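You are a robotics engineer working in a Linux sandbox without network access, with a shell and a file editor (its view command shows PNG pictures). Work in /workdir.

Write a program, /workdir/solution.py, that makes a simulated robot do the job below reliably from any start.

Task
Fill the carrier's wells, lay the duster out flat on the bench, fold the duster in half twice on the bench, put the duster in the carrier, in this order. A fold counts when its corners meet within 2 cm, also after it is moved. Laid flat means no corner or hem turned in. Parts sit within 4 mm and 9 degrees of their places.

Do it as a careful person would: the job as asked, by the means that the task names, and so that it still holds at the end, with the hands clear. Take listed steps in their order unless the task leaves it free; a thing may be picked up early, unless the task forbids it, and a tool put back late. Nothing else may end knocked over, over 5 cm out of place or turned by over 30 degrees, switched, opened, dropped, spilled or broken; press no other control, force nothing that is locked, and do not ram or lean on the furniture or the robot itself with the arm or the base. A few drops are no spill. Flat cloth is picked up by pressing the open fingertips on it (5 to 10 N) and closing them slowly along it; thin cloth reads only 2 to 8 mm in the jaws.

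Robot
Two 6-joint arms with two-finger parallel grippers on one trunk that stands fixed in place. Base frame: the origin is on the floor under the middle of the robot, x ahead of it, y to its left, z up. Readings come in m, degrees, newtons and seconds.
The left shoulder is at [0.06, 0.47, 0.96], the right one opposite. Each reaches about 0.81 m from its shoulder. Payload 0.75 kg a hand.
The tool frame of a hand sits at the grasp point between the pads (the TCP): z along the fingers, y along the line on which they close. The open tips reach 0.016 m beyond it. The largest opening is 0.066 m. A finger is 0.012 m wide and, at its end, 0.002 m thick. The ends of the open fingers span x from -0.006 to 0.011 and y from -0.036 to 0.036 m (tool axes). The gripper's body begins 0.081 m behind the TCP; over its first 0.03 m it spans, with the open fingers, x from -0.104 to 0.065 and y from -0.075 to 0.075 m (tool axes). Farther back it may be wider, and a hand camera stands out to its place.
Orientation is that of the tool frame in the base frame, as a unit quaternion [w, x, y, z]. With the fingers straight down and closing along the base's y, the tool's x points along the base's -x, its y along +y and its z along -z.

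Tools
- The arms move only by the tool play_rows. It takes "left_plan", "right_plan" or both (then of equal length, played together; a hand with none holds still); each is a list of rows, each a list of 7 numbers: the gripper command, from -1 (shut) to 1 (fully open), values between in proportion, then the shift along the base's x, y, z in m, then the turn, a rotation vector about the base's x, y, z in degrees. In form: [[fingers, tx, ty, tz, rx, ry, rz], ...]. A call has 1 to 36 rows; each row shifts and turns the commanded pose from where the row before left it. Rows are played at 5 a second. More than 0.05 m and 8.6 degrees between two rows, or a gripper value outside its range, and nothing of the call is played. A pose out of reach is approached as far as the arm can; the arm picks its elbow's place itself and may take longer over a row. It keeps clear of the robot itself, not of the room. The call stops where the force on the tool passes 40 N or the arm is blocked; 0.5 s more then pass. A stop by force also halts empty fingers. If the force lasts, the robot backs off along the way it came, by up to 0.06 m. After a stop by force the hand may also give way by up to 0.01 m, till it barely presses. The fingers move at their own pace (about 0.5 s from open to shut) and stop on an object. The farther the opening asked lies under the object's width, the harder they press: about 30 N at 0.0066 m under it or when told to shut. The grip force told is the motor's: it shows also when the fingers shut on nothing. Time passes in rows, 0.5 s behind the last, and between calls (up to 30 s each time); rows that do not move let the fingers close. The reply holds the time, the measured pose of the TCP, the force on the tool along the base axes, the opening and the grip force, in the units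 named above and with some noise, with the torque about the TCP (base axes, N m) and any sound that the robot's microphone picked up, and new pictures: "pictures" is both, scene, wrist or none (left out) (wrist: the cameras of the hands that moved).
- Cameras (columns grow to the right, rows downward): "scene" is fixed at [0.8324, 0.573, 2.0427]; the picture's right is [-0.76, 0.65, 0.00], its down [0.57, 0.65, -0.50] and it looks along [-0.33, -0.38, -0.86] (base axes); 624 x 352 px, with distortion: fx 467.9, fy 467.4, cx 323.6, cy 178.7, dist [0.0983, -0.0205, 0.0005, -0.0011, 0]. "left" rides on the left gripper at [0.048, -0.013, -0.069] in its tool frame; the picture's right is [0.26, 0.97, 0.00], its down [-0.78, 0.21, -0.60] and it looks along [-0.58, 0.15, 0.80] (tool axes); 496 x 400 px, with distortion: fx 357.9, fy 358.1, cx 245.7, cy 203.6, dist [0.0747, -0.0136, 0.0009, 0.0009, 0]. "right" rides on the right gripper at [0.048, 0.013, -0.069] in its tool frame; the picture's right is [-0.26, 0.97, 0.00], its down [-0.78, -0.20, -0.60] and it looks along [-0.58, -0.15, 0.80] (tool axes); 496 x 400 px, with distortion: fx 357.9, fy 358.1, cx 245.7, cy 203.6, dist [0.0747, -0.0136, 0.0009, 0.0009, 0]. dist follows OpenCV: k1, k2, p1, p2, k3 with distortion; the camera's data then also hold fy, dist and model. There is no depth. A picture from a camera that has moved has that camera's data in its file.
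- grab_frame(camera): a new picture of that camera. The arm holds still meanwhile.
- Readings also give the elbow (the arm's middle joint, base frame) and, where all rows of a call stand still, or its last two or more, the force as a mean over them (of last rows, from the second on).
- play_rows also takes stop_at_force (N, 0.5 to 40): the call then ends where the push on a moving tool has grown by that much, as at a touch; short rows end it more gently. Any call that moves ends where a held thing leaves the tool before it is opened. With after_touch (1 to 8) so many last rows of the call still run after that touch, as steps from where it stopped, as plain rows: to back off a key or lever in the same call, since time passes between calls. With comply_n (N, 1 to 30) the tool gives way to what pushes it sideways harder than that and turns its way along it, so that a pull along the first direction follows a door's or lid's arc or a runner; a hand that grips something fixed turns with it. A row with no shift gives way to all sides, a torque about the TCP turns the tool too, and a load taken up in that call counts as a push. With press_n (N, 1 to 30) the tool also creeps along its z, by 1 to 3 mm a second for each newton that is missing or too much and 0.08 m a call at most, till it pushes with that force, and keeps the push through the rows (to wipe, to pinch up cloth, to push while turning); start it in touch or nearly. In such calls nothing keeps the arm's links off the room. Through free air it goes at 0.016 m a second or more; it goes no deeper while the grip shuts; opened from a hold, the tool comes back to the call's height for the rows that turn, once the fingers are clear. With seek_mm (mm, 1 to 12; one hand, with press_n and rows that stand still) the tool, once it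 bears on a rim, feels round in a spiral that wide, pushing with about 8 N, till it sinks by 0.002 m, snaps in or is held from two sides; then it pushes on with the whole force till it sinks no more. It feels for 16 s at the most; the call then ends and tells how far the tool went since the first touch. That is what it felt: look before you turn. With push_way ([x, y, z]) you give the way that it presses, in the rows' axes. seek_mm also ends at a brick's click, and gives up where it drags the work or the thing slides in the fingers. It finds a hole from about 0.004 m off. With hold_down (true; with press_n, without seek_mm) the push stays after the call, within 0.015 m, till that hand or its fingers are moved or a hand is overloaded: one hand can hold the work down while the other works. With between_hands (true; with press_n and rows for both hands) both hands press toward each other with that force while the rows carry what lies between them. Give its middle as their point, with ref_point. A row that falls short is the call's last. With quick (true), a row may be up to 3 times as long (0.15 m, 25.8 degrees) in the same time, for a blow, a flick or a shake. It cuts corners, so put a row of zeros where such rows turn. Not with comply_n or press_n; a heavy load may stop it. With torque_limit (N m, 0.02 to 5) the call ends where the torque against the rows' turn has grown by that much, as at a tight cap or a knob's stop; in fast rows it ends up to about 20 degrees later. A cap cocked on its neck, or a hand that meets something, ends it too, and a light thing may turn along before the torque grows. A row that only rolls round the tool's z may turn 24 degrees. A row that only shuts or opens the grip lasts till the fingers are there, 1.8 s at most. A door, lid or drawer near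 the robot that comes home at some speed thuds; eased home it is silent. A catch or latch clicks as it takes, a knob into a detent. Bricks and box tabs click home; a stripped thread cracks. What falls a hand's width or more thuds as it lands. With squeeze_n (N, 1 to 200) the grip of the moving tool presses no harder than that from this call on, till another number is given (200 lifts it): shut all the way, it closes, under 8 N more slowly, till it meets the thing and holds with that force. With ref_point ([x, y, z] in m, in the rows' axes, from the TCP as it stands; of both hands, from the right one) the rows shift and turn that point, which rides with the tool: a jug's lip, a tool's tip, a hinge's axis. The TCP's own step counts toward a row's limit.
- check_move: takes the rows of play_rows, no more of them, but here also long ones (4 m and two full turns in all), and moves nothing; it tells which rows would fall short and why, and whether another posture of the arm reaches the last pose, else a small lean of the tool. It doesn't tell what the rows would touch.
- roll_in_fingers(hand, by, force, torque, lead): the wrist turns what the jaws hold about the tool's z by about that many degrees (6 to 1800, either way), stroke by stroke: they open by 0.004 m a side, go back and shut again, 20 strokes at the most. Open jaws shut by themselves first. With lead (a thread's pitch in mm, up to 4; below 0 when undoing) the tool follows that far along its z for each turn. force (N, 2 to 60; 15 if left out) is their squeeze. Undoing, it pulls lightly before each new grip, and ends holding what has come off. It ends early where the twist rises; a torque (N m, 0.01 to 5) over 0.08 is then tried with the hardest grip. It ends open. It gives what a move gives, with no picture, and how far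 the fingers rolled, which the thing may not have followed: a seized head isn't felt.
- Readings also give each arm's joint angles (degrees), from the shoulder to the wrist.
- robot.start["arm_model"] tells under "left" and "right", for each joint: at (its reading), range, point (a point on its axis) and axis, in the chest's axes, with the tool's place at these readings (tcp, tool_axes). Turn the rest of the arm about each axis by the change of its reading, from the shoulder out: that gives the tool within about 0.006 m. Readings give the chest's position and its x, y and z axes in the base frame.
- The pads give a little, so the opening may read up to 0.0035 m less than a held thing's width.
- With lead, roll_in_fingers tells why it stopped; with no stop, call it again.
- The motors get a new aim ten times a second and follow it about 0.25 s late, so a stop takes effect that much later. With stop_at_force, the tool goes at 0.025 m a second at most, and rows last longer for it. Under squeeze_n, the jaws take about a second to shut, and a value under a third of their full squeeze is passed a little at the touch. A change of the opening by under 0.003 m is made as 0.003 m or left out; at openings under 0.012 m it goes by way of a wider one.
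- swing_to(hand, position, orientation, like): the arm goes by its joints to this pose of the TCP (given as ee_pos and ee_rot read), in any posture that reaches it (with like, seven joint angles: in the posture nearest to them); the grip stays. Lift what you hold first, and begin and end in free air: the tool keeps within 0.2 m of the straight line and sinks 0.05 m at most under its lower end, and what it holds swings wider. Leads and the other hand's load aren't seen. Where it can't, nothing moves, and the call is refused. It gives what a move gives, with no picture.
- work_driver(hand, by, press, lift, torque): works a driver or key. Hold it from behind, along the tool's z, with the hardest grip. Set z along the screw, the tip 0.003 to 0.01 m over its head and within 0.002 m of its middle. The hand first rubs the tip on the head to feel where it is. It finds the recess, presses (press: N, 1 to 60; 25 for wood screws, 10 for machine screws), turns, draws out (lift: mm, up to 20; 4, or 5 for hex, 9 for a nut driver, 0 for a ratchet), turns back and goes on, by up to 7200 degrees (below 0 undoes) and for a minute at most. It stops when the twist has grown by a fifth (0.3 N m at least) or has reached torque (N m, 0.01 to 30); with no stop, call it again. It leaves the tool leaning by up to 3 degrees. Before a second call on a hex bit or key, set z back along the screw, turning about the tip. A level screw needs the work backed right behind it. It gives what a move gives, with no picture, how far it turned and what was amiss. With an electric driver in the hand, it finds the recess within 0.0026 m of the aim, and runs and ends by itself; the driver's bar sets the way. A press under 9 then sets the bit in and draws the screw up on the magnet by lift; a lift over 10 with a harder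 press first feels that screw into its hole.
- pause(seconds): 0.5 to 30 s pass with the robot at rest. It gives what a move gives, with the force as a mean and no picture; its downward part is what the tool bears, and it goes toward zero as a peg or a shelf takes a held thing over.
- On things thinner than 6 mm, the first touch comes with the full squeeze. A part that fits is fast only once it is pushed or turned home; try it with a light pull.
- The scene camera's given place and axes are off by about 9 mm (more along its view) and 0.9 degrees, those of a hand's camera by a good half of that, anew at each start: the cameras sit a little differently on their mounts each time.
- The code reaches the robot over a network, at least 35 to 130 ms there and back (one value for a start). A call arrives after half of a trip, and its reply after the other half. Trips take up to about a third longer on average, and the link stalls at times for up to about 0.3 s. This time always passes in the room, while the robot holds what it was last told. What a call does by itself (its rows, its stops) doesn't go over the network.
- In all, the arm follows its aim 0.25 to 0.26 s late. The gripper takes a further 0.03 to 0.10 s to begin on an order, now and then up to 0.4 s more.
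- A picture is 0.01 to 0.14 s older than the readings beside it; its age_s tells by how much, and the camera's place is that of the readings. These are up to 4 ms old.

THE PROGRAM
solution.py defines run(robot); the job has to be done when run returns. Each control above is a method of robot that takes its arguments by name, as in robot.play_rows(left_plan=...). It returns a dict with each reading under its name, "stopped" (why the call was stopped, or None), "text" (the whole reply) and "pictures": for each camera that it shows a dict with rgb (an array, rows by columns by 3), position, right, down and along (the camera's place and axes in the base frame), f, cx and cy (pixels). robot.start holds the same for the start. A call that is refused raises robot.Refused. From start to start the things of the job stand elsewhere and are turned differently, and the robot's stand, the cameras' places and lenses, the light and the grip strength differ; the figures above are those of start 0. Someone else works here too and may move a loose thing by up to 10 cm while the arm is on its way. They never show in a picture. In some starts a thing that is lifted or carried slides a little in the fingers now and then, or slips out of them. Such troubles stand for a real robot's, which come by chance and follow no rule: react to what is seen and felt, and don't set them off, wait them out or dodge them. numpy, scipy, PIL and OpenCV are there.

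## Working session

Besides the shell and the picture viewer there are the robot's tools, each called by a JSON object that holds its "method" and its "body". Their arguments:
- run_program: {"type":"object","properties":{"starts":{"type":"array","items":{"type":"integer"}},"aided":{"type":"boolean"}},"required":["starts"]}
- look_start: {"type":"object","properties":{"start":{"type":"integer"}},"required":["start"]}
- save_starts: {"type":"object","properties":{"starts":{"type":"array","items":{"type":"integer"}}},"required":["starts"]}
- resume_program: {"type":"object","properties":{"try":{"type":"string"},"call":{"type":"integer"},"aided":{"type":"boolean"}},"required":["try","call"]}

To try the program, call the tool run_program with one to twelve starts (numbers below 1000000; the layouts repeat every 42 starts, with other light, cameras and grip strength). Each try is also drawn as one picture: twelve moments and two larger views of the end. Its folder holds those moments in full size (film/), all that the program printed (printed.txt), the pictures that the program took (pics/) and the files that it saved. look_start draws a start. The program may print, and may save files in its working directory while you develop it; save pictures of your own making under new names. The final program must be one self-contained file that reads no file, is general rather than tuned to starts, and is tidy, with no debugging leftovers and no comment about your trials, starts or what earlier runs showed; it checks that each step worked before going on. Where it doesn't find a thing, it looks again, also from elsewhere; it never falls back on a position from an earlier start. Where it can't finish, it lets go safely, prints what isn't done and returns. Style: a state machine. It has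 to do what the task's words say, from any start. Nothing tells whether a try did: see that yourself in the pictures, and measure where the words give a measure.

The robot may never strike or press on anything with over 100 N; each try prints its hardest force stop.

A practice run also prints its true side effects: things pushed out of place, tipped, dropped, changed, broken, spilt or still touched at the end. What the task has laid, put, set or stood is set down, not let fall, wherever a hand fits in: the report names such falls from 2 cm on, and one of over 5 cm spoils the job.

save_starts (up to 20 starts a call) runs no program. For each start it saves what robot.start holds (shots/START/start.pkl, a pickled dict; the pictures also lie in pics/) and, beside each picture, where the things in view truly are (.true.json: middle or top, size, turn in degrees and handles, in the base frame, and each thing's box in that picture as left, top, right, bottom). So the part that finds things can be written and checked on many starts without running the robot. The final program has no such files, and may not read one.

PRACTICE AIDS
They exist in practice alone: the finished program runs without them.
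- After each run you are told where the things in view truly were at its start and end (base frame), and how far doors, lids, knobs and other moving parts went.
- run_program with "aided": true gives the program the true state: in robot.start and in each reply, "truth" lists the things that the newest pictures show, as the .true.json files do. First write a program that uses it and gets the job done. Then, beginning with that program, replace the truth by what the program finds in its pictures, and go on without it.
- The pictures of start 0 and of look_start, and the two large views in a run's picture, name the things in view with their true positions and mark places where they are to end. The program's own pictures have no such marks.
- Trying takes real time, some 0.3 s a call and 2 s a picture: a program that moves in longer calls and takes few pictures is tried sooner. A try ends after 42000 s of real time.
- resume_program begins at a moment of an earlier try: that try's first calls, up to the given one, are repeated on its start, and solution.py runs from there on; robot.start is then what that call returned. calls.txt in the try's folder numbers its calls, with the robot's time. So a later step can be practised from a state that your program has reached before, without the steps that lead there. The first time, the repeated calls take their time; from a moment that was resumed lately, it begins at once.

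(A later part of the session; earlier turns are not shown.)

```bash
cd /workdir/dev; sed -n 262,490p e_cloth.py
```

```text
    """The rotation with the fingertips pointing that much farther along a level direction."""
    return turn(np.cross(toward, UP) * np.radians(degrees)) @ rotation


def raised(arm, height):
    tool = aloft(arm, arm.tip + UP * height, arm.tool[:3, :3])
    return backed(arm.tool, height) if tool is None else tool


def clear_of_bench(arm, height=0.12):
    if arm.tip[2] > BENCH + height:
        return arm.tool
    tool = aloft(arm, at_height(arm.tip, BENCH + height), hand(yaw_of(arm)))
    return backed(arm.tool, height) if tool is None else tool


def hand_solid(tool, margin):
    """The gripper's body as an obstacle for the other hand."""
    return tool @ pose(position=(-0.02, 0, -0.25)), np.array([0.085, 0.075, 0.11]), margin


def over_hem(arm, point, inward, solids, style, freedom=20):
    """A pose with one fingertip on the cloth and the other on the bench beside the hem, or None."""
    toward, tools = arm.toward(point), []
    for change, lean in itertools.product(sorted(range(-freedom, freedom + 1, 10), key=abs), (*range(0, 46, 5), -15)):
        closing = way(bearing(inward) + change)
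        rotation = tilted(hand(toward + wrap(bearing(closing) + 90 - toward, 180), lean), closing, style.tilt)
        tools.append(holding(rotation, point + (style.opening / 2 - LIP) * closing))
    return easiest(arm, tools, lambda tool: has_room(tool, style.opening, solids)
                   and arm.reaches(pinching(tool, inward, style, 0.01)))


def pinching(tool, inward, style, width):
    """The pose of a hand that began its pinch at this one, when its fingers have come to that width."""
    side = np.sign(tool[:3, 1] @ inward)
    closing, inner = side * unit(at_height(tool[:3, 1], 0)), TIP + (0, side * width / 2, 0)
    rotation = tilted(tool[:3, :3], closing, min(style.tilt * style.opening / width, style.rock) - style.tilt)
    return holding(rotation, apply(tool, inner) + style.follow * (style.opening - width) / 2 * closing, inner)


def over_corner(arm, tip, other, solids):
    """A pose for pinching a tip, its way into the cloth, and the way of the hem that runs toward another point.

    The fingers close along that hem if the arm can reach so, else across it."""
    side = np.sign(np.cross(tip.inward, other - tip.point)[2]) or 1.0
    along = way(bearing(tip.inward) + side * min(tip.angle, 100) / 2)
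    across = side * np.cross(along, UP)
    tool = over_hem(arm, tip.point + MARGIN * across, along, solids, ONE_PLY)
    if tool is not None:
        return tool, along, along
    return over_hem(arm, tip.point + 0.018 * along, across, solids, ONE_PLY, 30), across, along


def lane(carrier, *least):
    """A frame for the work left of the carrier, its origin where the duster's near right corner is to lie."""
    frame = holding(spin(min(bearing(carrier[:3, 0]), 0.0)), apply(carrier, (0.215, 0.228, 0)), np.array([SIDE, 0, 0]))
    return shifted(frame, frame[:3, :2] @ np.maximum(least - frame[:2, 3], 0))


class ClothHands:
    """What the hands can do with the duster. Each step raises a Setback where it fails."""

    def __init__(self, rig):
        self.rig, self.left, self.right = rig, rig.left, rig.right
        self.holds = {}
        self.carrier, self.solids = None, []

    def press_on(self, arm, tool, opening, force):
        """Bring the fingertips down to a pose and press them on what lies there."""
        if tool is None:
            raise Setback("a place on the duster is out of reach")
        rig = self.rig
        rig.move({arm: [shifted(tool, UP * 0.08), shifted(tool, UP * 0.045)]}, grips={arm: order(opening)}, squeeze_n=200)
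        rig.move({arm: shifted(tool, UP * 0.025)}, speed=0.08)
        rig.move({arm: shifted(tool, UP * 0.009)}, speed=0.06)
        if length(gap(arm.tool, shifted(tool, UP * 0.009))[3:]) > 0.012:
            raise Setback("the hand did not get to the duster")
        rig.play({arm: [None] * 6}, press_n=force, push_way=DOWN)

    def slide(self, arm, tools, opening):
        """Press on the duster at the first pose and slide it, with all its layers, to the last."""
        if any(tool is None for tool in tools):
            raise Setback("a place is out of reach")
        self.press_on(arm, tools[0], opening, 3)
        if tools[1:]:
            lows = [apply(tool, hand_points(opening))[:, 2].min() for tool in (arm.tool, *tools[1:])]
            self.rig.move({arm: [shifted(tool, UP * (lows[0] - low)) for tool, low in zip(tools[1:], lows[1:])]},
                          speed=0.05, press_n=3, push_way=DOWN)
            note(self.rig, 'SLID', arm, tools[-1])  # DEV
        self.rig.move({arm: raised(arm, 0.05)}, speed=0.1)

    def pinch(self, arm, tool, inward, style):
        """Gather the cloth between the pressed fingertips and lift it; if none is caught, smooth it out again."""
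        rig = self.rig
        self.press_on(arm, tool, style.opening, 7)
        widths = np.r_[np.arange(style.opening, 0.006, -0.005), 0, 0]
        tools = [pinching(tool, inward, style, max(width, 0.004)) for width in widths]
        rows = [np.r_[order(width), step[3:], np.degrees(step[:3])].tolist()
                for width, step in zip(widths[1:], map(gap, tools, tools[1:]))]
        rig.take(rig.robot.play_rows(**{arm.side + "_plan": rows}, press_n=7, push_way=DOWN))
        arm.grip = -1.0
        if rig.reply["stopped"]:
            rig.set_grip(arm, 0)
        rig.move({arm: shifted(arm.tool, UP * 0.025)}, speed=0.08)
        note(rig, 'PINCH', arm)  # DEV
        if arm.width >= HELD + 0.0003:
            return True
        rig.move({arm: shifted(tool, 0.012 * (UP + inward))}, speed=0.08)
        self.stroke({arm: -inward})
        return False

    def carry(self, goals, speed=0.2):
        """Take the hands that hold the duster through their poses (with no speed, one a row), and see that it came along."""
        if any(tool is None for tools in goals.values() for tool in tools):
            raise Setback("a place is out of reach")
        widths = {arm: arm.width for arm in goals}
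        if speed is None:
            self.rig.play(goals, quick=True)
        else:
            self.rig.move(goals, speed)
        for arm, tools in goals.items():
            note(self.rig, 'carried', arm, tools[-1])  # DEV
            if arm.width < HELD <= widths[arm]:
                raise Setback("the duster slipped out of the fingers")
            if length(gap(arm.tool, tools[-1])[3:]) > 0.04:
                raise Setback("a hand that carries the duster was held up")

    def stroke(self, ways):
        """Open the fingers, stroke the hem outward with the inner ones and lift them off."""
        self.rig.play({arm: [None] * 3 for arm in ways}, dict.fromkeys(ways, order(GAPE)))
        strokes = {}
        for arm, outward in ways.items():
            rotation = tilted(hand(yaw_of(arm)), outward, 8)
            tools = (aloft(arm, arm.tip + out * outward - UP * 0.003, rotation, 0.95) for out in np.linspace(0.012, 0.044, 9))
            tools = list(itertools.takewhile(lambda tool: tool is not None and has_room(tool, GAPE, self.solids), tools))
            strokes[arm] = [tools[0], tools[-1]] if tools else [arm.tool] * 2
        self.rig.move(strokes, speed=0.08)
        self.rig.move({arm: clear_of_bench(arm) for arm in ways})

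    def release(self):
        self.stroke({arm: way(yaw_of(arm) + hold.outward) for arm, hold in self.holds.items()})
        self.holds.clear()

    def put_down(self):
        """Lay down what may still be held: where it was taken if that is near, else in the open."""
        holds = self.holds
        park(self.rig, *(arm for arm in self.rig.arms if arm not in holds))
        if all(arm.tip[2] < BENCH + 0.15 for arm in holds):
            tools = {arm: hold.tool if length(gap(arm.tool, hold.tool)[3:]) < 0.12 else arm.tool for arm, hold in holds.items()}
            self.rig.move({arm: shifted(tool, UP * (0.012 - clearance(apply(tool, hand_points(GAPE)), self.solids)))
                           for arm, tool in tools.items()}, speed=0.1)
            self.release()
        elif len(holds) == 1:
            self.trail_out(*holds)
        else:
            self.lay_away(min(length(self.left.tip - self.right.tip), 0.3))

    # -------- one hand on a crumpled duster

    def dragging(self, tip, goal, inward):
        """Poses for dragging a tip to a goal with the left hand's fingertips, or None."""
        arm, turned = self.left, wrap(bearing(inward) - bearing(tip.inward))
        points = np.linspace(tip.point + 0.018 * tip.inward, goal + 0.018 * inward, 5)
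        yaws = arm.toward(points[2]) + np.linspace(-0.5, 0.5, 5) * np.clip(turned, -100, 100)
        tools = [aloft(arm, point, hand(yaw)) for point, yaw in zip(points, yaws)]
        return tools if all(tool is not None and has_room(tool, 0, self.solids) for tool in tools) else None

    def smooth(self, outline):
        """Where the duster lies open but slack, drag the corner that is farthest from its place. Returns whether it did."""
        tips, corners = outline.tips(), outline.corners()
        if outline.area < 0.8 * SIDE ** 2 or len(tips) < 4:
            return False
        tips = [min(tips, key=lambda tip: length(tip.point - corner)) for corner in corners]
        points = np.array([tip.point for tip in tips])
        opposite = np.roll(points, 2, 0)
        sides = [unit(np.roll(points, step, 0) - opposite) for step in (1, -1)]
        diagonal = unit(sides[0] + sides[1])
        goals = opposite + (np.sqrt(2) * SIDE + 0.006) * diagonal
        slack = 2 * SIDE - length(points - np.roll(points, 1, 0)) - length(points - np.roll(points, -1, 0))
        worst = np.argmax(slack + length(goals - points))
        tools = self.dragging(tips[worst], goals[worst], -diagonal[worst])
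        print('   SMOOTH', slack, length(goals - points), [int(t.angle) for t in tips], tools is None)  # DEV
        if max(tip.angle for tip in tips) > 115 or tools is None:
            return False
        self.slide(self.left, tools, 0)
        return True

    def fetch(self, outline):
        """Pinch the duster's top layer and lift it, so that it falls open, and trail it out. Returns where it was let go."""
        spots = outline.grid.points(BENCH)[::5, ::5][outline.mask[::5, ::5]]
        depths = outline.depth(spots)
        spots = spots[depths > min(0.022, 0.8 * depths.max())]
        for arm, spot in itertools.product(self.rig.arms, spots[np.argsort(spots @ way(np.random.uniform(-45, 45)))]):
            tool = aloft(arm, spot, hand(arm.toward(spot)))
            if tool is not None and has_room(tool, OPENING, self.solids):
                break
        else:
            raise Setback("the duster is out of reach")
        park(self.rig, self.rig.other(arm))
        closing = unit(at_height(tool[:3, 1], 0))
        if not any(self.pinch(arm, tool, closing, Pinch(opening, 0, 0, 0)) for opening in (0.022, 0.035, OPENING)):
            raise Setback("the fingers got no hold of the duster")
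        self.holds[arm] = Hold(arm.tool)
        self.carry({arm: [clear_of_bench(arm, 0.3)]})
        return self.trail_out(arm)

    def trail_out(self, arm):
        """Lay the duster that hangs from one hand down in a line, its lowest corner first. Returns where it was let go."""
        frame = lane(self.carrier, 0.275, -0.01)
        legs = (((0.06, 0.12, 0.5), (-0.05, 0.08, 0.5), (0.03, 0.1, 0.3), (0.22, 0.19, 0.1), (0.37, 0.26, 0.025))
                if arm is self.left else ((0.16, 0.12, 0.42), (0.14, 0.11, 0.2), (0.06, 0.04, 0.025)))
        self.carry({arm: [aloft(arm, point, hand(arm.toward(point))) for point in apply(frame, legs)]})
        self.release()
        return apply(frame, legs[-1])

    # -------- both hands on a hem

    def take_corner(self, arm, tip, other, solids):
        """Look at a tip closely and pinch it by the hem that runs toward another point."""
        for _ in range(3):
            outline = close_look(self.rig, arm, tip.point + 0.02 * tip.inward)
            near = [seen for seen in outline.tips() if length(seen.point - tip.point) < 0.05]
            if not near:
                draw(self.rig, outline, 'lost')  # DEV
                raise Setback("the duster's corner is no longer where it was seen")
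            tip = outline.sharpened(min(near, key=lambda seen: length(seen.point - tip.point) + seen.angle / 2000))
            tool, inward, along = over_corner(arm, tip, other, solids)
            draw(self.rig, outline, 'tip', [] if tool is None else apply(tool, [TIP + [0, s * GAPE / 2, 0] for s in (1, -1)]))  # DEV
            if self.pinch(arm, tool, inward, ONE_PLY):
```

```bash
cd /workdir/dev; cat x_crease.py; cat devutil.py; cat sol_whole.py; cat s.sh; cat ed.py
```

```text
from devjob import *
def tilt_of(arm,inward): T=arm.tool; return np.degrees(np.arcsin(T[2,1]*np.sign(T[:3,1]@inward)))
def probe(job):
    h=job.hands; rig=job.rig; R=rig.right; q=job.outline.corners(); X=unit(q[1]-q[0]); Y=np.cross(UP,X); park(rig,rig.left)
    p=h.edge_point(R,q[0],X,Y,SIDE/4)
    for tl in (0,3,5,8):
        T=over_hem(R,p,Y,h.solids,CREASE); T=holding(tilted(T[:3,:3],unit(at_height(T[:3,1],0)),tl-CREASE.tilt),apply(T,TIP)); h.press_on(R,T,0.06,4); out=[]
        for f in (4,8,16):
            rig.play({R:[None]*6},press_n=f,push_way=DOWN); out.append('%d N: z %.1f tilt %.1f'%(f,(R.tip[2]-BENCH)*1e3,tilt_of(R,Y)))
        print('PROBE',tl,'lean %.0f yaw %.0f'%(-np.degrees(np.arcsin(T[2,0])),bearing(T[:3,1])-bearing(Y)),*out,rig.reply['right_wrist_torque']); snap(rig,R,'c'); rig.move({R:shifted(T,UP*0.04)})
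    stack(rig,'end')
def trial(job,name,e,dh0,dh1,cap,gape=0.06,force=7,lip=0.008,share=0.5,arm=None,back=True):
    h=job.hands; rig=job.rig; R=arm or rig.right; L=rig.left; q=job.outline.corners(); X=unit(q[1]-q[0]); Y=np.cross(UP,X); park(rig,rig.other(R))
    p=h.edge_point(R,q[0],X,Y,SIDE/2*share); c0=tcorners(rig)
    T=over_hem(R,p,Y,h.solids,CREASE); C=unit(at_height(T[:3,1],0)); level=tilted(T[:3,:3],C,-CREASE.tilt); inner=p+(gape-lip)*C
    def at(w,shift=np.zeros(3)):
        dh=np.interp(w,[0.03,gape-0.01],[dh1,dh0])*1e-3
        return holding(tilted(level,C,min(np.degrees(np.arcsin(min(dh/w,1))),cap)-e),inner+shift+UP*(dh-0.002),TIP+np.array([0,w/2,0]))
    h.press_on(R,at(gape),gape,force); t0=tilt_of(R,Y)
    widths=np.r_[np.arange(gape-0.005,0.006,-0.005),0,0]; P=[at(max(w,0.006)) for w in np.r_[gape,widths]]
    rows=[[float(v) for v in (order(w),*gap(a,b)[3:],*np.degrees(gap(a,b)[:3]))] for w,a,b in zip(widths,P,P[1:])]
    rig.take(rig.robot.play_rows(**{R.side+'_plan':rows[:6]},press_n=force,push_way=DOWN)); R.grip=rows[5][0]; snap(rig,R,'c')
    rig.take(rig.robot.play_rows(**{R.side+'_plan':rows[6:]},press_n=force,push_way=DOWN)); R.grip=-1.0; c1=tcorners(rig)
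    rig.move({R:shifted(R.tool,UP*0.025)},speed=0.08); h.holds[R]=Hold(T,outward=bearing(-Y)-bearing(T[:3,1])+90)
    h.carry_edge(R,p,Y,[(0.06,0.06,12),(-0.005,0.062,15)],speed=0.07); snap(rig,R,'c'); w=R.width; c2=tcorners(rig)
    rel=lambda c:(((c-c0)[:3]-(c-c0)[3])@Y*1e3).round().astype(int)
    print('TRIAL',name,'tilt %.1f w %.1f push %.0f'%(t0,w*1e3,(c1-c0)[3]@Y*1e3),rel(c1),'drag %.0f'%((c2-c0)[3]@Y*1e3),rel(c2))
    if not back: return
    h.carry_edge(R,p,Y,[(0.01,0.04,5)],speed=0.07); rig.set_grip(R,0.05); h.carry_edge(R,p,Y,[(0.0,0.05,0),(-0.03,0.07,0)]); h.holds.clear(); park(rig,R)
    c=tcorners(rig); d=c0[3]-c[3]; a=q[2:].mean(0)-d-0.04*Y
    h.slide(L,[aloft(L,at_height(s,BENCH),hand(bearing(-Y))) for s in (a,a+d)],0.066); stack(rig,'back')
import sys, pickle, time, os, copy
from a_core import *
np.set_printoptions(precision=4,suppress=True,linewidth=200)
def quiet():
    sys.stdout=open('log.txt','w',buffering=1)
def truth_of(reply):
    return {t['name']:t for t in reply.get('truth',[])}
def pack(view):
    v=copy.copy(view); v.rgb=view.rgb.astype(np.uint8); return v
def unpack(v):
    v.rgb=v.rgb.astype(np.float32); return v
class Proxy:
    """counts calls; logs them"""
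    def __init__(self,robot,n=0):
        self._r=robot; self.n=n; self.start=robot.start; self.Refused=robot.Refused; self.last=None; self.verbose=False
    def __getattr__(self,name):
        if name.startswith('_'): raise AttributeError(name)
        f=getattr(self._r,name)
        def g(**k):
            self.n+=1
            r=f(**k); self.last=r
            if self.verbose or r.get('stopped'): print('   STOP',str(r.get('stopped'))[11:90])
            if 'out of reach' in r.get('text',''): print('   #%d'%self.n,[l for l in r['text'].split('\n') if 'out of reach' in l])
            return r
        return g
def save(name,rig,*more):
    rob=rig.robot; rig.robot=None; rep=rig.reply; rig.reply={k:v for k,v in rep.items() if k!='pictures'}
    os.makedirs('/workdir/ck',exist_ok=True)
    pickle.dump((rob.n,os.path.basename(os.getcwd()),rig,more),open('/workdir/ck/%s.pkl'%name,'wb'))
    rig.robot=rob; rig.reply=rep
    print('CHECKPOINT',name,'try',os.path.basename(os.getcwd()),'call',rob.n,file=sys.__stdout__); print('CHECKPOINT',name,rob.n)
def load(name,robot):
    n,_,rig,more=pickle.load(open('/workdir/ck/%s.pkl'%name,'rb'))
    rig.robot=Proxy(robot,n)
    return (rig,)+more
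def duster(rig,say=''):
    r=rig.robot.grab_frame(camera='scene'); d=truth_of(r).get('duster')
    if d: print(say,'#%d'%rig.robot.n,'open',d['lies_open'],'top',d['top_z'],'own',d['own_corners'],{k:v for k,v in d.items() if k not in('name','centre','corners','top_z','own_corners','lies_open','box')})
    return d

_look=Rig.look
def look(self,arm):
    v=_look(self,arm); os.makedirs('views',exist_ok=True); w=copy.copy(v); w.rgb=cv2.imencode('.png',np.uint8(np.clip(v.rgb,0,255)))[1]; w.clear=np.packbits(v.clear)
    w.width=arm.width; w.truth=truth_of(self.reply)
    pickle.dump(w,open('views/%03d_%s.pkl'%(self.robot.n,arm.side[0]),'wb')); return v
Rig.look=look
def getview(f):
    v=pickle.load(open(f,'rb')); v.rgb=cv2.imdecode(v.rgb,1).astype(np.float32); v.clear=np.unpackbits(v.clear).reshape(v.rgb.shape[:2])>0; return v
import builtins
_print=builtins.print
def numbered(proxy):
    builtins.print=lambda *a,**k:_print('%3d'%proxy.n,*a,**k)

def note(rig,say,arm,goal=None):
    T=arm.tool
    print('  ',say,arm.side[0],'t=%.0f'%rig.reply['time'],'tip',arm.tip.round(3),'lean %.0f'%np.degrees(np.arccos(-T[2,2])),'str %.2f'%arm.stretch(T),'F',arm.force,'w %.1f'%(arm.width*1e3),'' if goal is None else 'miss %s'%(gap(T,goal)[3:]*1e3).round(),(rig.reply['stopped'] or '')[:60])
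def true_duster(rig):
    d=truth_of(rig.reply).get('duster')
    return (np.array(d['own_corners']),d) if d else (None,None)
def draw(rig,o,name,marks=(),size=None):
    big=o.grid.shape[0]>300; size=size or (480 if big else 300)
    im=np.ascontiguousarray(o.rgb[...,::-1]); lo=np.zeros(2)
    if big and o.area>0:
        m=o.grid.cells(o.middle).astype(int); h=int(0.24/o.grid.step); lo=np.maximum(m-h,0); im=im[lo[0]:lo[0]+2*h,lo[1]:lo[1]+2*h]
    k=size/im.shape[0]; im=cv2.resize(im,None,fx=k,fy=k,interpolation=cv2.INTER_CUBIC)
    im=np.ascontiguousarray(im[::-1,::-1]); H=np.array(im.shape[:2])
    P=lambda p:tuple(int(v) for v in (H-(o.grid.cells(p)-lo+0.5)*k)[::-1])
    for t in o.tips(): cv2.line(im,P(t.point),P(t.point+t.inward*0.012),(255,0,0),1); cv2.putText(im,'%d/%.0f'%(t.angle,min(o.roughness(t),99)),P(t.point-t.inward*0.012),0,0.4,(255,0,0),1)
    c,d=true_duster(rig)
    if c is not None:
        for i,q in enumerate(c): cv2.circle(im,P(q),3,(0,0,255),1); cv2.putText(im,str(i),P(q-0.004),0,0.4,(0,0,255),1)
        if big: print('   TRUE open',d['lies_open'],'top',d['top_z'],'pairs(01 12 23 30 02 13)',np.round([length(c[i]-c[j])*1e3 for i,j in ((0,1),(1,2),(2,3),(3,0),(0,2),(1,3))]),'z',((c[:,2]-BENCH)*1e3).round())
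    for q in marks: cv2.drawMarker(im,P(q),(0,160,0),0,8)

    cv2.imwrite('%s_%04d_%s.png'%('top' if big else 'near',rig.robot.n,name),im)
    if big:
        os.makedirs('outl',exist_ok=True); pickle.dump((o.grid.low,o.grid.step,np.float16(o.colour),np.float16(o.creases),np.packbits(o.known),c,d),__import__('gzip').open('outl/%04d_%s.pkl.gz'%(rig.robot.n,name),'wb',1))
builtins.note=note; builtins.draw=draw
def hook_outline(Outline):
    _add=Outline.add
    def add(self,view):
        f,seen=self.grid.unwarp(view,view.rgb,self.height)
        if not hasattr(self,'rgb'): self.rgb=np.zeros(self.grid.shape+(3,),np.uint8)
        m=seen&~self.known; self.rgb[m]=np.clip(f[m],0,255)
        return _add(self,view)
    Outline.add=add

def stack(rig,say):
    d=truth_of(rig.robot.grab_frame(camera='scene')).get('duster')
    if d:
        c=np.array(d['own_corners']); low=np.argsort(c[:,2])
        print('STACK',say,'max %.0f'%(length(c[:,None]-c).max()*1e3),'xy %.0f'%(length((c[:,None]-c)[...,:2]).max()*1e3),((c[3]-UP*BENCH)*1e3).round().astype(int),'rel',*((c[:3]-c[3])*1e3).round().astype(int))
builtins.stack=stack

def snap(rig,arm,name): cv2.imwrite('g%04d%s.png'%(rig.robot.n,name),np.uint8(np.clip(rig.look(arm).rgb[...,::-1],0,255)))
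builtins.snap=snap
import sys; sys.path.insert(0,'/workdir/dev')
from devjob import *
@guarded
def run(robot):
    job=Job(Proxy(robot)); numbered(job.rig.robot); job.patience=19
    job.run(job.resume)
P=${P:-'STACK|STOP|#|TRUE|: [a-z]|one:|Done|CHOICE|SMOOTH|LAY|SWING|PINCH'} W=${W:-125} N=${N:-60} /workdir/dev/shown.sh ${1:-1} ${2:-5} ${3:-0.6} 'top_*.png' 'g*c.png' | sed 's/pairs(01 12 23 30 02 13)//; s/  */ /g; s/ str .*w / w /'
class F:
    def __init__(s,name): s.p='/workdir/dev/'+name+'.py'; s.s=open(s.p).read()
    def __enter__(s): return s
    def __exit__(s,e,*a):
        if e is None: open(s.p,'w').write(s.s)
    def sub(s,a,b,new):
        i=s.s.index(a); j=len(s.s) if b is None else s.s.index(b,i+1); s.s=s.s[:i]+new+s.s[j:]
    def rep(s,a,b,n=1):
        assert s.s.count(a)==n,(a,s.s.count(a)); s.s=s.s.replace(a,b)
```

```bash
cd /workdir/dev; sed -n 490,525p e_cloth.py; cat a_core.py
```

```text
            if self.pinch(arm, tool, inward, ONE_PLY):
                yaw = yaw_of(arm)
                self.holds[arm] = Hold(arm.tool, bearing(along) - yaw, bearing(-inward) - yaw, 0.024 + 0.004 * (inward @ along))
                return
        raise Setback("the fingers got no hold of the duster")

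    def take_hem(self, first, second):
        """The right hand takes one tip, then the left hand the other."""
        park(self.rig, self.left)
        self.take_corner(self.right, first, second.point, self.solids)
        self.take_corner(self.left, second, first.point, self.solids + [hand_solid(self.right.tool, 0.02)])
        self.carry({arm: [raised(arm, 0.07)] for arm in self.holds})

    @property
    def whole_hem(self):
        """The distance of hands that hold a whole hem between them."""
        return SIDE - sum(hold.inset for hold in self.holds.values())

    def hem_poses(self, frame, span, legs):
        """Poses of the hands that carry a hem along the frame. A leg is (x, height) or (x, height, lean, toward)."""
        goals, apart = {}, np.clip(400 * (0.26 - span), 0, 35)      # on a short hem the hands lean away from each other
        for arm, y, side in ((self.right, 0.0, 1), (self.left, span, -1)):
            ahead, goals[arm] = bearing(frame[:3, 0]), []
            for x, z, lean, toward in ((*leg, apart, 90)[:4] for leg in legs):
                rotation = hand(ahead + side * 90 - self.holds[arm].hem, lean, ahead + side * toward)
                goals[arm].append(aloft(arm, apply(frame, (x, y + self.holds[self.right].inset, z)), rotation))
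        return goals

    def carry_hem(self, frame, span, legs, speed=0.2):
        self.carry(self.hem_poses(frame, span, legs), speed)

    def put_hem(self, frame, span):
        """Set the held hem down along the frame's y axis, drawn straight, so that its corners fall outward."""
        self.carry_hem(frame, span, [(MARGIN + 0.02, 0.04, 25, 90)], speed=0.1)
        self.carry_hem(shifted(frame, -0.006 * frame[:3, 1]), span + 0.012, [(MARGIN, 0.014, 25, 90)], speed=0.06)
        self.release()
import collections
import itertools

import cv2
import numpy as np
from scipy import ndimage
from scipy.optimize import least_squares
from scipy.spatial.transform import Rotation

BENCH = 0.740       # height of the bench's top
UP = np.array([0.0, 0.0, 1.0])
OPENING = 0.066     # of the fully open fingers
TIP = np.array([0.003, 0.0, 0.016])     # middle of the fingertips, in the tool frame


class Setback(Exception):
    """A step did not work out."""


# ---------------------------------------------------------------- geometry

def turn(vector):
    """Rotation matrix of a rotation vector (radians)."""
    return cv2.Rodrigues(np.asarray(vector, float))[0]


def turn_of(matrix):
    """Rotation vector (radians) of a rotation matrix."""
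    return Rotation.from_matrix(matrix).as_rotvec()


def spin(degrees):
    return turn(UP * np.radians(degrees))


def pose(rotation=None, position=(0, 0, 0)):
    frame = np.eye(4)
    if rotation is not None:
        frame[:3, :3] = rotation
    frame[:3, 3] = position
    return frame


def shifted(frame, shift):
    return pose(frame[:3, :3], frame[:3, 3] + shift)


def nudged(frame, step):
    """The frame turned about its own origin by step[:3] and shifted by step[3:]."""
    return pose(turn(step[:3]) @ frame[:3, :3], frame[:3, 3] + step[3:])


def gap(frame, goal):
    """The step with which nudged() takes frame to goal."""
    return np.r_[turn_of(goal[:3, :3] @ frame[:3, :3].T), goal[:3, 3] - frame[:3, 3]]


def apply(frame, points):
    return np.asarray(points, float) @ frame[:3, :3].T + frame[:3, 3]


def inverse(frame):
    return pose(frame[:3, :3].T, -frame[:3, :3].T @ frame[:3, 3])


def length(vector):
    return np.linalg.norm(vector, axis=-1)


def unit(vector):
    return vector / np.maximum(length(vector), 1e-12)[..., None]


def bearing(vector):
    return np.degrees(np.arctan2(vector[1], vector[0]))


def way(degrees):
    return spin(degrees)[:, 0]


def wrap(degrees, period=360):
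    return (degrees + period / 2) % period - period / 2


def at_height(point, height):
    return np.array([point[0], point[1], height])


def hand(yaw, lean=0.0, toward=None):
    """Fingers down with the camera looking along yaw; then the tips lean toward a bearing."""
    axis = np.cross(way(yaw if toward is None else toward), UP)
    return turn(axis * np.radians(lean)) @ spin(yaw) @ np.diag([-1.0, 1.0, -1.0])


def holding(rotation, point, local=TIP):
    """The tool pose that brings a point of the tool to a point in the room."""
    return pose(rotation, np.asarray(point, float) - rotation @ local)


def between(first, last, count):
    step = gap(first, last)
    return [nudged(first, step * (i + 1) / count) for i in range(count)]


def soften(errors, scale):
    """Errors whose squares make a robust cost."""
    return np.sign(errors) * np.sqrt(np.log1p((errors / scale) ** 2)) * scale


# ---------------------------------------------------------------- pictures

class View:
    """A picture with its lens and the place it was taken from."""

    def __init__(self, picture):
        self.rgb = np.asarray(picture["rgb"], np.float32)
        u, _, vt = np.linalg.svd(np.array([picture[k] for k in ("right", "down", "along")], float).T)
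        self.told = self.pose = pose(u @ vt, picture["position"])
        self.focal = np.array([picture["f"], picture.get("fy", picture["f"])], float)
        self.centre = np.array([picture["cx"], picture["cy"]], float)
        self.dist = np.array(picture.get("dist", np.zeros(5)), float)
        self.size = np.array(self.rgb.shape[1::-1])
        self.clear = np.ones(self.rgb.shape[:2], bool)      # not hidden by the fingers
        self.joints = self.tool = None

    @property
    def eye(self):
        return self.pose[:3, 3]

    def pixels(self, points, camera=None):
        local = apply(inverse(self.pose if camera is None else camera), points)
        x, y = np.moveaxis(local[..., :2] / np.maximum(local[..., 2:], 1e-3), -1, 0)
        k1, k2, p1, p2, k3 = self.dist
        r2 = np.minimum(x * x + y * y, 2.0)
        k = 1 + r2 * (k1 + r2 * (k2 + r2 * k3))
        bent = [x * k + 2 * p1 * x * y + p2 * (r2 + 2 * x * x), y * k + p1 * (r2 + 2 * y * y) + 2 * p2 * x * y]
        return np.clip(np.stack(bent, -1) * self.focal + self.centre, -1e4, 1e4)

    def rays(self, pixels):
        """Directions of pixels in the camera's frame."""
        lens = np.array([[self.focal[0], 0, self.centre[0]], [0, self.focal[1], self.centre[1]], [0, 0, 1]])
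        flat = cv2.undistortPoints(np.asarray(pixels, float).reshape(-1, 1, 2), lens, self.dist).reshape(-1, 2)
        return np.c_[flat, np.ones(len(flat))]

    def on_level(self, pixels, height):
        rays = self.rays(pixels) @ self.pose[:3, :3].T
        return self.eye + rays * ((height - self.eye[2]) / np.minimum(rays[:, 2], -1e-3))[:, None]

    def sees(self, pixels):
        inside = ((pixels >= 2) & (pixels <= self.size - 3)).all(-1)
        index = np.clip(np.rint(pixels), 0, self.size - 1).astype(int)
        return inside & self.clear[index[..., 1], index[..., 0]]


def sample(image, pixels):
    return ndimage.map_coordinates(image, [pixels[..., 1], pixels[..., 0]], order=1, mode="nearest")


def blur(image, sigma):
    return cv2.GaussianBlur(image, (0, 0), sigma)


def peaks(scores):
    """Place (fractional index) and height of each row's highest score."""
    rows, best = np.arange(len(scores)), scores[:, 1:-1].argmax(1) + 1
    a, b, c = scores[rows, best - 1], scores[rows, best], scores[rows, best + 1]
    return best + np.clip(0.5 * (a - c) / np.minimum(a - 2 * b + c, -1e-6), -1, 1), b


class Grid:
    """A level raster over the bench; rows run along x, columns along y."""

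    def __init__(self, low, high, step):
        self.low, self.step = np.array(low[:2], float), step
        self.shape = tuple(np.ceil((np.array(high[:2]) - self.low) / step).astype(int))

    def points(self, height):
        cells = np.moveaxis(np.indices(self.shape), 0, -1)
        return np.concatenate([self.place(cells), np.full(self.shape + (1,), height)], -1)

    def place(self, cells):
        return self.low + np.asarray(cells) * self.step

    def cells(self, points):
        return (np.asarray(points)[..., :2] - self.low) / self.step

    def unwarp(self, view, image, height):
        """The image as seen from straight above, and where the view covers it."""
        pixels = view.pixels(self.points(height)).astype(np.float32)
        flat = cv2.remap(image, pixels[..., 0], pixels[..., 1], cv2.INTER_LINEAR, borderMode=cv2.BORDER_REPLICATE)
        return flat, view.sees(pixels)


# ---------------------------------------------------------------- the fingers in a hand's picture

def finger_corners(width):
    """Near and far corner of each fingertip, in the tool frame."""
    return np.array([[x, side * width / 2, 0.016] for side in (1, -1) for x in (0.0089, -0.0016)])


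def finger_edges(width):
    """For each finger its near side, its end and its far side, as (from, to) in the tool frame."""
    corners, edges = finger_corners(width).reshape(2, 2, 3), []
    for side, (near, far) in zip((1, -1), corners):
        edges += [(near, near + 0.024 * np.array([0.222, 0.37 * side, -1])), (near, far),
                  (far, far + 0.03 * np.array([-0.313, 0.075 * side, -1]))]
    return np.array(edges)


def hide_fingers(view, width):
    hidden = np.zeros(view.clear.shape, np.uint8)
    camera = inverse(view.tool) @ view.pose
    for near, _, far in finger_edges(width).reshape(2, 3, 2, 3):
        tips, sides = view.pixels(np.array([near, far]), camera).transpose(1, 0, 2)
        ends = tips + 900 * unit(sides - tips)
        outline = np.array([ends[0], tips[0], tips[1], ends[1]]).astype(np.int32)
        cv2.fillPoly(hidden, [outline], 1)
    view.clear = cv2.dilate(hidden, np.ones((7, 7), np.uint8)) == 0


def find_fingertips(view, mount, width):
    """Rays to the four corners of the fingertips, or None where the background hides them."""
    light = blur(view.rgb.mean(2), 0.8)
    edges = finger_edges(width)
    points = edges[:, :1] + np.linspace(0.12, 0.88, 12)[None, :, None] * (edges[:, 1:] - edges[:, :1])

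    def outline(step):
        pixels = view.pixels(points, nudged(mount, step))
        normals = unit(pixels[:, -1] - pixels[:, 0])[:, ::-1] * [1, -1]
        inside = pixels.reshape(2, -1, 2).mean(1).repeat(3, 0)
        normals *= np.sign(((pixels.mean(1) - inside) * normals).sum(1))[:, None]
        return pixels.reshape(-1, 2), normals.repeat(12, 0)

    step = np.zeros(6)
    for span in (45, 25, 12, 6, 4):
        pixels, normals = outline(step)
        offsets = np.arange(-span - 1, span + 1.01, 0.5)
        values = sample(light, pixels[:, None] + offsets[None, :, None] * normals[:, None])
        index, rise = peaks(values[:, 4:] - values[:, :-4])
        found, good = pixels + (index * 0.5 - span)[:, None] * normals, rise > 12

        def misfit(trial):
            guess, across = outline(trial)
            errors = ((guess - found) * across).sum(1) * good
            return np.r_[soften(errors, span / 5) / 0.5, trial[:3] / 0.015, trial[3:] / 0.006]
        step = least_squares(misfit, step, method="lm").x
    lines = []
    for edge, usable in zip(found.reshape(6, 12, 2), good.reshape(6, 12)):
        if usable.sum() < 8:
            return None
        rays = view.rays(edge[usable])
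        dx, dy, x, y = cv2.fitLine(np.float32(rays[:, :2] * 400), cv2.DIST_HUBER, 0.3, 1e-3, 1e-3).ravel()
        lines.append(np.array([-dy, dx, (dy * x - dx * y) / 400]))
        if np.median(abs(rays @ lines[-1])) > 0.001:
            return None
    rays = np.array([np.cross(lines[i], lines[i + 1]) for i in (0, 1, 3, 4)])
    rays /= rays[:, 2:]
    fitted = apply(inverse(nudged(mount, step)), finger_corners(width))
    return rays if abs(fitted / fitted[:, 2:] - rays).max() < 0.007 else None


# ---------------------------------------------------------------- the carrier

DECK = 0.025        # height of the wells' deck over the bench
FLOOR = 0.004       # of the wells' and the compartment's floor
WELLS = {           # in the carrier's frame: middle, half sizes of the painted ring, weights of its colour
    "screen spray": ((0.073, -0.079), (0.0211, 0), (0.2, 0.2, 0.2)),
    "contact cleaner": ((0.073, -0.1414), (0.0238, 0), (1, -0.5, -0.5)),
    "dusting brush": ((0.004, -0.079), (0.0172, 0), (1, 0, -1)),
    "heat paste": ((0.004, -0.1414), (0.0273, 0), (-1, 0, 1)),
    "solder dispenser": ((-0.065, -0.079), (0.0148, 0), (-0.6, 1, -0.4)),
    "fuse pack": ((-0.065, -0.1414), (0.0136, 0.0234), (0.5, 0, -0.5)),
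}
WELLS_MIDDLE = np.array([0.004, -0.110, DECK])
COMPARTMENT = np.array([0.0, 0.065, FLOOR])


def carrier_at(x, y, yaw):
    return pose(turn(UP * yaw), (x, y, BENCH))


def well_ring(name):
    """Points along a well's ring and their outward normals, in the carrier's frame."""
    middle, (a, b), _ = WELLS[name]
    if b:
        long, short = np.linspace(-0.8, 0.8, 12), np.linspace(-0.7, 0.7, 8)
        points = np.r_[np.c_[np.full(12, a), long * b], np.c_[short * a, np.full(8, b)]]
        normals = np.r_[np.tile([1.0, 0], (12, 1)), np.tile([0, 1.0], (8, 1))]
        points, normals = np.r_[points, -points], np.r_[normals, -normals]
    else:
        angles = np.arange(40) * np.pi / 20
        normals = np.c_[np.cos(angles), np.sin(angles)]
        points = a * normals
    return np.c_[points + middle, np.full(40, DECK)], np.c_[normals, np.zeros(40)]


def ring_colour(view, name):
    return view.rgb @ np.float32(WELLS[name][2])


def search_carrier(view, low, high, yaws):
    """The carrier's frame, as it seems in this view, where the pattern of the rings fits best."""
    grid = Grid(low, high, 0.002)
    ridges = {}
    for name in WELLS:
        flat, seen = grid.unwarp(view, ring_colour(view, name), BENCH + DECK)
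        ridge = blur(flat, 0.8) - blur(flat, 2.0)
        ridges[name] = np.clip(ridge, -2.5, 2.5) * seen
    best, found = -np.inf, None
    for scale in (0.9, 0.95, 1.0, 1.05, 1.1):
        def response(name, yaw):
            kernel = np.zeros((37, 37), np.float32)
            ring = (well_ring(name)[0] - [*WELLS[name][0], DECK]) @ spin(yaw).T * scale / grid.step
            np.add.at(kernel, tuple(np.rint(ring[:, :2] + 18).astype(int).T), 1 / len(ring))
            return cv2.filter2D(ridges[name], -1, kernel, borderType=cv2.BORDER_CONSTANT)
        discs = {name: cv2.dilate(response(name, 0), np.ones((3, 3))) for name in WELLS if not WELLS[name][1][1]}
        for yaw in yaws:
            total = 0
            for name, (middle, _, _) in WELLS.items():
                scores = discs[name] if name in discs else cv2.dilate(response(name, yaw), np.ones((3, 3)))
                offset = spin(yaw)[:2, :2] @ (middle - WELLS_MIDDLE[:2]) * scale / grid.step
                total = total + cv2.warpAffine(scores, np.float32([[1, 0, -offset[1]], [0, 1, -offset[0]]]),
< truncated lines 360-402 >
...(abs(errors(fit.x)) < 0.7).sum())
        camera = nudged(camera, fit.x)
    spread = np.linalg.inv(fit.jac.T @ fit.jac) + np.diag(np.repeat([0.002, 0.0005], 3) ** 2)
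    return camera, np.linalg.cholesky(np.linalg.inv(spread)).T, agreeing


# ---------------------------------------------------------------- the arms

def order(width):
    """The gripper command for an opening."""
    return np.clip(2 * np.asarray(width) / OPENING - 1, -1, 1)


class Arm:
    """One arm: its kinematics, the errors of its readings and the slack in its joints."""

    JOINTS = [0, 1, 3, 4, 5, 6]
    # Unknowns: joint offsets, base shift, camera mount (turn, shift), joint gains.
    USUAL = np.r_[np.radians([0, -1.25, 0.55, 0, 0, 0]), 0, 0, -0.006, [0] * 6, 0.002, -0.006, -0.011, 0.003, -0.011, -0.004]
    SPREAD = np.r_[np.radians([0.8, 0.5, 0.6, 3, 3, 3]), 0.01, 0.005, 0.003, [0.008] * 3, [0.005] * 3, [0.004] * 6]
    TYPICAL = np.radians([0, 10, 95, 0, 70, 0])

    def __init__(self, side, start):
        self.side = side
        model = start["arm_model"][side]
        chest = pose(np.array(start["chest axes"], float).T, start["chest position"])
        self.zero = np.radians(model["at"])[self.JOINTS]
        self.limits = np.radians(model["range"])[self.JOINTS]
        self.axes = unit(np.array(model["axis"])[self.JOINTS] @ chest[:3, :3].T)
        self.pivots = apply(chest, np.array(model["point"])[self.JOINTS])
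        u, _, vt = np.linalg.svd(np.array(model["tool_axes"]).T)
        self.rest = chest @ pose(u @ vt, model["tcp"])
        self.shoulder = self.pivots[1]
        self.span = length(self.pivots[2] - self.pivots[1]) + length(self.pivots[4] - self.pivots[2])
        self.wrist = apply(inverse(self.rest), self.pivots[4])
        self.errors = self.USUAL
        self.slack = np.zeros(6)
        self.grip = 1.0
        self.balance = np.ones(3, np.float32)       # of its camera's colours
        self.read(start)
        self.mount = inverse(self.chain(self.joints)[0]) @ View(start["pictures"][side]).told

    def read(self, reply):
        w, x, y, z = reply[self.side + "_ee_rot"]
        told = pose(Rotation.from_quat([x, y, z, w]).as_matrix(), reply[self.side + "_ee_pos"])
        self.joints = self.solve(told, np.radians(reply[self.side + "_joint angles"])[self.JOINTS])
        self.width = reply[self.side + "_gripper_width"]
        self.force = np.array(reply.get(self.side + "_mean force", reply[self.side + "_ft_force"]))

    def chain(self, joints):
        """The tool's pose at these joint angles, and its Jacobian."""
        frame, axes, pivots = np.eye(4), np.empty((6, 3)), np.empty((6, 3))
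        for i in range(6):
            axes[i], pivots[i] = frame[:3, :3] @ self.axes[i], apply(frame, self.pivots[i])
            rotation = turn(self.axes[i] * (joints[i] - self.zero[i]))
            frame = frame @ pose(rotation, self.pivots[i] - rotation @ self.pivots[i])
        tool = frame @ self.rest
        return tool, np.c_[axes, np.cross(axes, tool[:3, 3] - pivots)].T

    def solve(self, tool, joints):
        for _ in range(25):
            frame, jacobian = self.chain(joints)
            miss = gap(frame, tool)
            if abs(miss).max() < 1e-5:
                break
            step = np.linalg.solve(jacobian.T @ jacobian + 1e-5 * np.eye(6), jacobian.T @ miss)
            joints = joints + step * min(1.0, 0.4 / abs(step).max())
        return joints

    def true_joints(self, joints, errors):
        return joints + errors[:6] + errors[15:] * (joints - self.TYPICAL)

    def tool_at(self, joints, errors=None):
        """Where the tool truly is when the joints read so."""
        errors = self.errors if errors is None else errors
        return shifted(self.chain(self.true_joints(joints, errors))[0], errors[6:9])

    def joints_for(self, tool, near):
        offsets, gains = self.errors[:6], self.errors[15:]
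        joints = self.solve(shifted(tool, -self.errors[6:9]), self.true_joints(near, self.errors))
        return (joints - offsets + gains * self.TYPICAL) / (1 + gains)

    @property
    def tool(self):
        return self.tool_at(self.joints)

    @property
    def tip(self):
        return apply(self.tool, TIP)

    def camera_at(self, view, errors=None):
        errors = self.errors if errors is None else errors
        mount = inverse(self.chain(view.joints)[0]) @ view.told
        return self.tool_at(view.joints, errors) @ nudged(mount, errors[9:15])

    def toward(self, point):
        return bearing(np.asarray(point)[:2] - self.shoulder[:2])

    def stretch(self, tool):
        """How much of its length the arm needs for this pose."""
        return length(apply(tool, self.wrist) - self.errors[6:9] - self.shoulder) / self.span

    def allows(self, joints):
        """Within the joints' ranges, and with the wrist well away from lying straight."""
        margin = np.radians(5)
        return bool((joints > self.limits[:, 0] + margin).all() and (joints < self.limits[:, 1] - margin).all()
                    and abs(joints[3]) < np.radians(90) and joints[4] > np.radians(12))

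    def posture(self, tool):
        """The joint readings for a pose, or None if it is out of reach."""
        if not 0.33 < self.stretch(tool) < 0.975:
            return None
        heading = self.toward(apply(tool, self.wrist)) * self.axes[0][2]
        roll = wrap(self.toward(tool[:3, 3]) - bearing(tool[:3, 1]) + 90) * self.axes[0][2]
        joints = self.joints_for(tool, self.TYPICAL + np.radians([heading, 0, 0, 0, 0, roll]))
        return joints if abs(gap(self.tool_at(joints), tool)).max() < 1e-3 and self.allows(joints) else None

    def reaches(self, tool):
        return self.posture(tool) is not None

    def route(self, first, goal):
        """Poses along the way to a goal: a straight line if the joints can follow it, else by the joints."""
        last = self.posture(goal)
        line, joints = between(self.tool_at(first), goal, 12), [first]
        for tool in line:
            joints.append(self.joints_for(tool, joints[-1]))
        straight = (all(map(self.allows, joints[2:])) and max(map(self.stretch, line)) < 0.985
                    and abs(np.diff(joints, axis=0)).max() < 0.5)
        if last is None or straight and abs(joints[-1] - last).max() < 0.01:
            return np.array(joints)
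        return np.linspace(first, last, 13)

    def aiming(self, rotation, point, distance, spot=(0.0, -0.1)):
        """The tool pose that shows a point, at this distance, between the fingers."""
        mount = nudged(self.mount, self.errors[9:15])
        return holding(rotation, point, apply(mount, distance * unit(np.array([*spot, 1.0]))))

    def friction(self):
        """By how much each joint trails its command; the shoulder's share grows with the reach."""
        reach = length(self.tip[:2] - self.shoulder[:2])
        return np.radians([0.18, 0.25 + 1.15 * reach, 0.4, 0.2, 0.25, 0.2])

    def rows(self, tools, grips, quick=False):
        """Rows that take the tool through these true poses, allowing for the joints' friction."""
        joints, slack, friction = self.joints, self.slack, self.friction()
        command, rows = self.chain(joints + slack)[0], []
        for tool, grip in zip(tools, grips):
            if tool is not None:
                goal = self.joints_for(tool, joints)
                urge = np.clip((goal - joints) / np.radians(0.08), -1, 1)
                slack = slack + abs(urge) ** 2 * (np.sign(urge) * friction - slack)
                joints = goal
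            step = gap(command, self.chain(joints + slack)[0])
            step /= max(1.0, max(length(step[:3]) / np.radians(8.5), length(step[3:]) / 0.049) / (3 if quick else 1))
            command = nudged(command, step)
            rows.append([float(v) for v in (grip, *step[3:], *np.degrees(step[:3]))])
        return rows, (self.joints, joints + slack, slack)

    def catch_up(self, before, aim, slack):
        """After a move: a joint that was dragged along trails by its friction, the others by what is left."""
        friction = self.friction()
        dragged = (self.joints - before) * np.sign(slack) > np.radians(0.15)
        self.slack = np.clip(np.where(dragged, slack, aim - self.joints), -friction, friction)


class Rig:
    """Both arms and the cameras, in true coordinates."""

    def __init__(self, robot):
        self.robot = robot
        self.left, self.right = Arm("left", robot.start), Arm("right", robot.start)
        self.arms = [self.left, self.right]
        self.reply = robot.start

    def other(self, arm):
        return self.left if arm is self.right else self.right

    def take(self, reply):
        self.reply = reply
        if "left the tool" in (reply["stopped"] or ""):
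            self.reply = dict(reply, stopped="slipped")
            reply = self.robot.pause(seconds=1.5)       # the empty fingers shut meanwhile
        for arm in self.arms:
            arm.read(reply)

    def play(self, paths, grips=None, **options):
        """Play poses (None: stand still) row by row. Returns why it was stopped, or None."""
        count = max(map(len, paths.values()))
        for first in range(0, count, 36):
            plans, aims = {}, {}
            for arm, path in paths.items():
                tools = (list(path) + [None] * count)[:count][first:first + 36]
                orders = np.broadcast_to((grips or {}).get(arm, arm.grip), count)[first:first + 36]
                plans[arm.side + "_plan"], aims[arm] = arm.rows(tools, orders, "quick" in options)
                arm.grip = float(orders[-1])
            self.take(self.robot.play_rows(**plans, **options))
            for arm, aim in aims.items():
                arm.catch_up(*aim)
                if "measured one" in (self.reply["stopped"] or "") or self.reply["stopped"] == "slipped":
                    arm.slack = np.zeros(6)
            if self.reply["stopped"] or "out of reach" in self.reply["text"]:
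                return self.reply["stopped"] or "out of reach"
        return None

    def move(self, goals, speed=0.15, **options):
        """Take each arm along straight lines through its poses, all in step."""
        goals = {arm: way_ if isinstance(way_, list) else [way_] for arm, way_ in goals.items()}
        paths, joints = {arm: [] for arm in goals}, {arm: arm.joints for arm in goals}
        for leg in zip(*goals.values()):
            routes = {arm: arm.route(joints[arm], goal) for arm, goal in zip(goals, leg)}
            count = 1
            for arm, route in routes.items():
                tools = [arm.tool_at(j) for j in route]
                steps = np.array([gap(a, b) for a, b in zip(tools, tools[1:])])
                need = np.maximum(length(steps[:, 3:]) / min(speed / 5, 0.042), length(steps[:, :3]) / np.radians(7))
                count = max(count, int(np.ceil(need.max() * len(need))))
            for arm, route in routes.items():
                shares = np.arange(1, count + 1) / count * (len(route) - 1)
                along = np.array([np.interp(shares, np.arange(len(route)), column) for column in route.T]).T
                paths[arm] += [arm.tool_at(j) for j in along]
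                joints[arm] = route[-1]
        return self.play(paths, **options)

    def settle(self, goals, within=0.001, tries=5):
        """Correct what friction and sag have left."""
        for _ in range(tries):
            misses = [gap(arm.tool, goal) for arm, goal in goals.items()]
            if all(length(m[3:]) < within and length(m[:3]) < within * 8 for m in misses):
                return
            if self.play({arm: [goal, None] for arm, goal in goals.items()}):
                return

    def set_grip(self, arm, width, **options):
        self.play({arm: [None] * 3}, {arm: order(width)}, **options)

    def look(self, arm):
        reply = self.robot.play_rows(**{arm.side + "_plan": [[arm.grip, 0, 0, 0, 0, 0, 0]]}, pictures="wrist")
        self.take(reply)
        view = View(reply["pictures"][arm.side])
        view.rgb, view.joints, view.tool = view.rgb * arm.balance, arm.joints, arm.tool
        view.pose = arm.camera_at(view)
        hide_fingers(view, arm.width)
        return view

    def look_scene(self):
        return View(self.robot.grab_frame(camera="scene")["pictures"]["scene"])


class Calibration:
    """Finds the errors of the arms' readings, and the carrier, from views of its rings."""

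    def __init__(self, rig):
        self.rig = rig
        self.sightings, self.fingertips = [], {}
        self.place = None       # x, y and yaw of the carrier

    @property
    def carrier(self):
        return carrier_at(*self.place)

    def add_fingertips(self, arm, view):
        rays = find_fingertips(view, arm.mount, arm.width)
        if rays is not None:
            self.fingertips[arm] = (rays, arm.width)
            self.solve()
        return rays is not None

    def add_rings(self, arm, view, low, high, yaws):
        seeming, _ = search_carrier(view, low, high, yaws)
        camera, weight, agreeing = fit_rings(view, seeming)
        if agreeing < 100 or length(turn_of((view.pose @ inverse(camera))[:3, :3])[:2]) > np.radians(12):
            return False
        if self.place is None:
            seeming = view.pose @ inverse(camera)
            self.place = np.array([*seeming[:2, 3], np.radians(bearing(seeming[:3, 0]))])
        self.sightings.append((arm, view, camera, weight))
        deck = view.pixels(WELLS_MIDDLE + [(x, y, 0) for x in np.linspace(-0.1, 0.1, 20) for y in np.linspace(-0.06, 0.06, 12)], camera)
        grey = np.float32([np.median(sample(blur(view.rgb[..., k], 1.5), deck[view.sees(deck)])) for k in range(3)])
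        arm.balance = arm.balance * (grey.mean() / grey) ** 0.5
        self.solve()
        return True

    def solve(self):
        arms, count = self.rig.arms, len(Arm.SPREAD)
        before = np.zeros(3) if self.place is None else self.place

        def misfit(unknowns):
            errors = dict(zip(arms, unknowns[3:].reshape(2, count)))
            into = inverse(carrier_at(*unknowns[:3]))
            terms = [unknowns[:3] - before] + [(errors[arm] - Arm.USUAL) / Arm.SPREAD for arm in arms]
            for arm, view, camera, weight in self.sightings:
                terms.append(soften(weight @ gap(camera, into @ arm.camera_at(view, errors[arm])), 4))
            for arm, (rays, width) in self.fingertips.items():
                corners = apply(inverse(nudged(arm.mount, errors[arm][9:15])), finger_corners(width))
                terms.append(((corners / corners[:, 2:] - rays)[:, :2] / 0.002).ravel())
            return np.concatenate(terms)
        fit = least_squares(misfit, np.r_[before, arms[0].errors, arms[1].errors], method="lm", xtol=1e-4, ftol=1e-4)
        for arm, errors in zip(arms, fit.x[3:].reshape(2, count)):
            arm.errors = errors
        if self.place is not None:
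            self.place = fit.x[:3]
```

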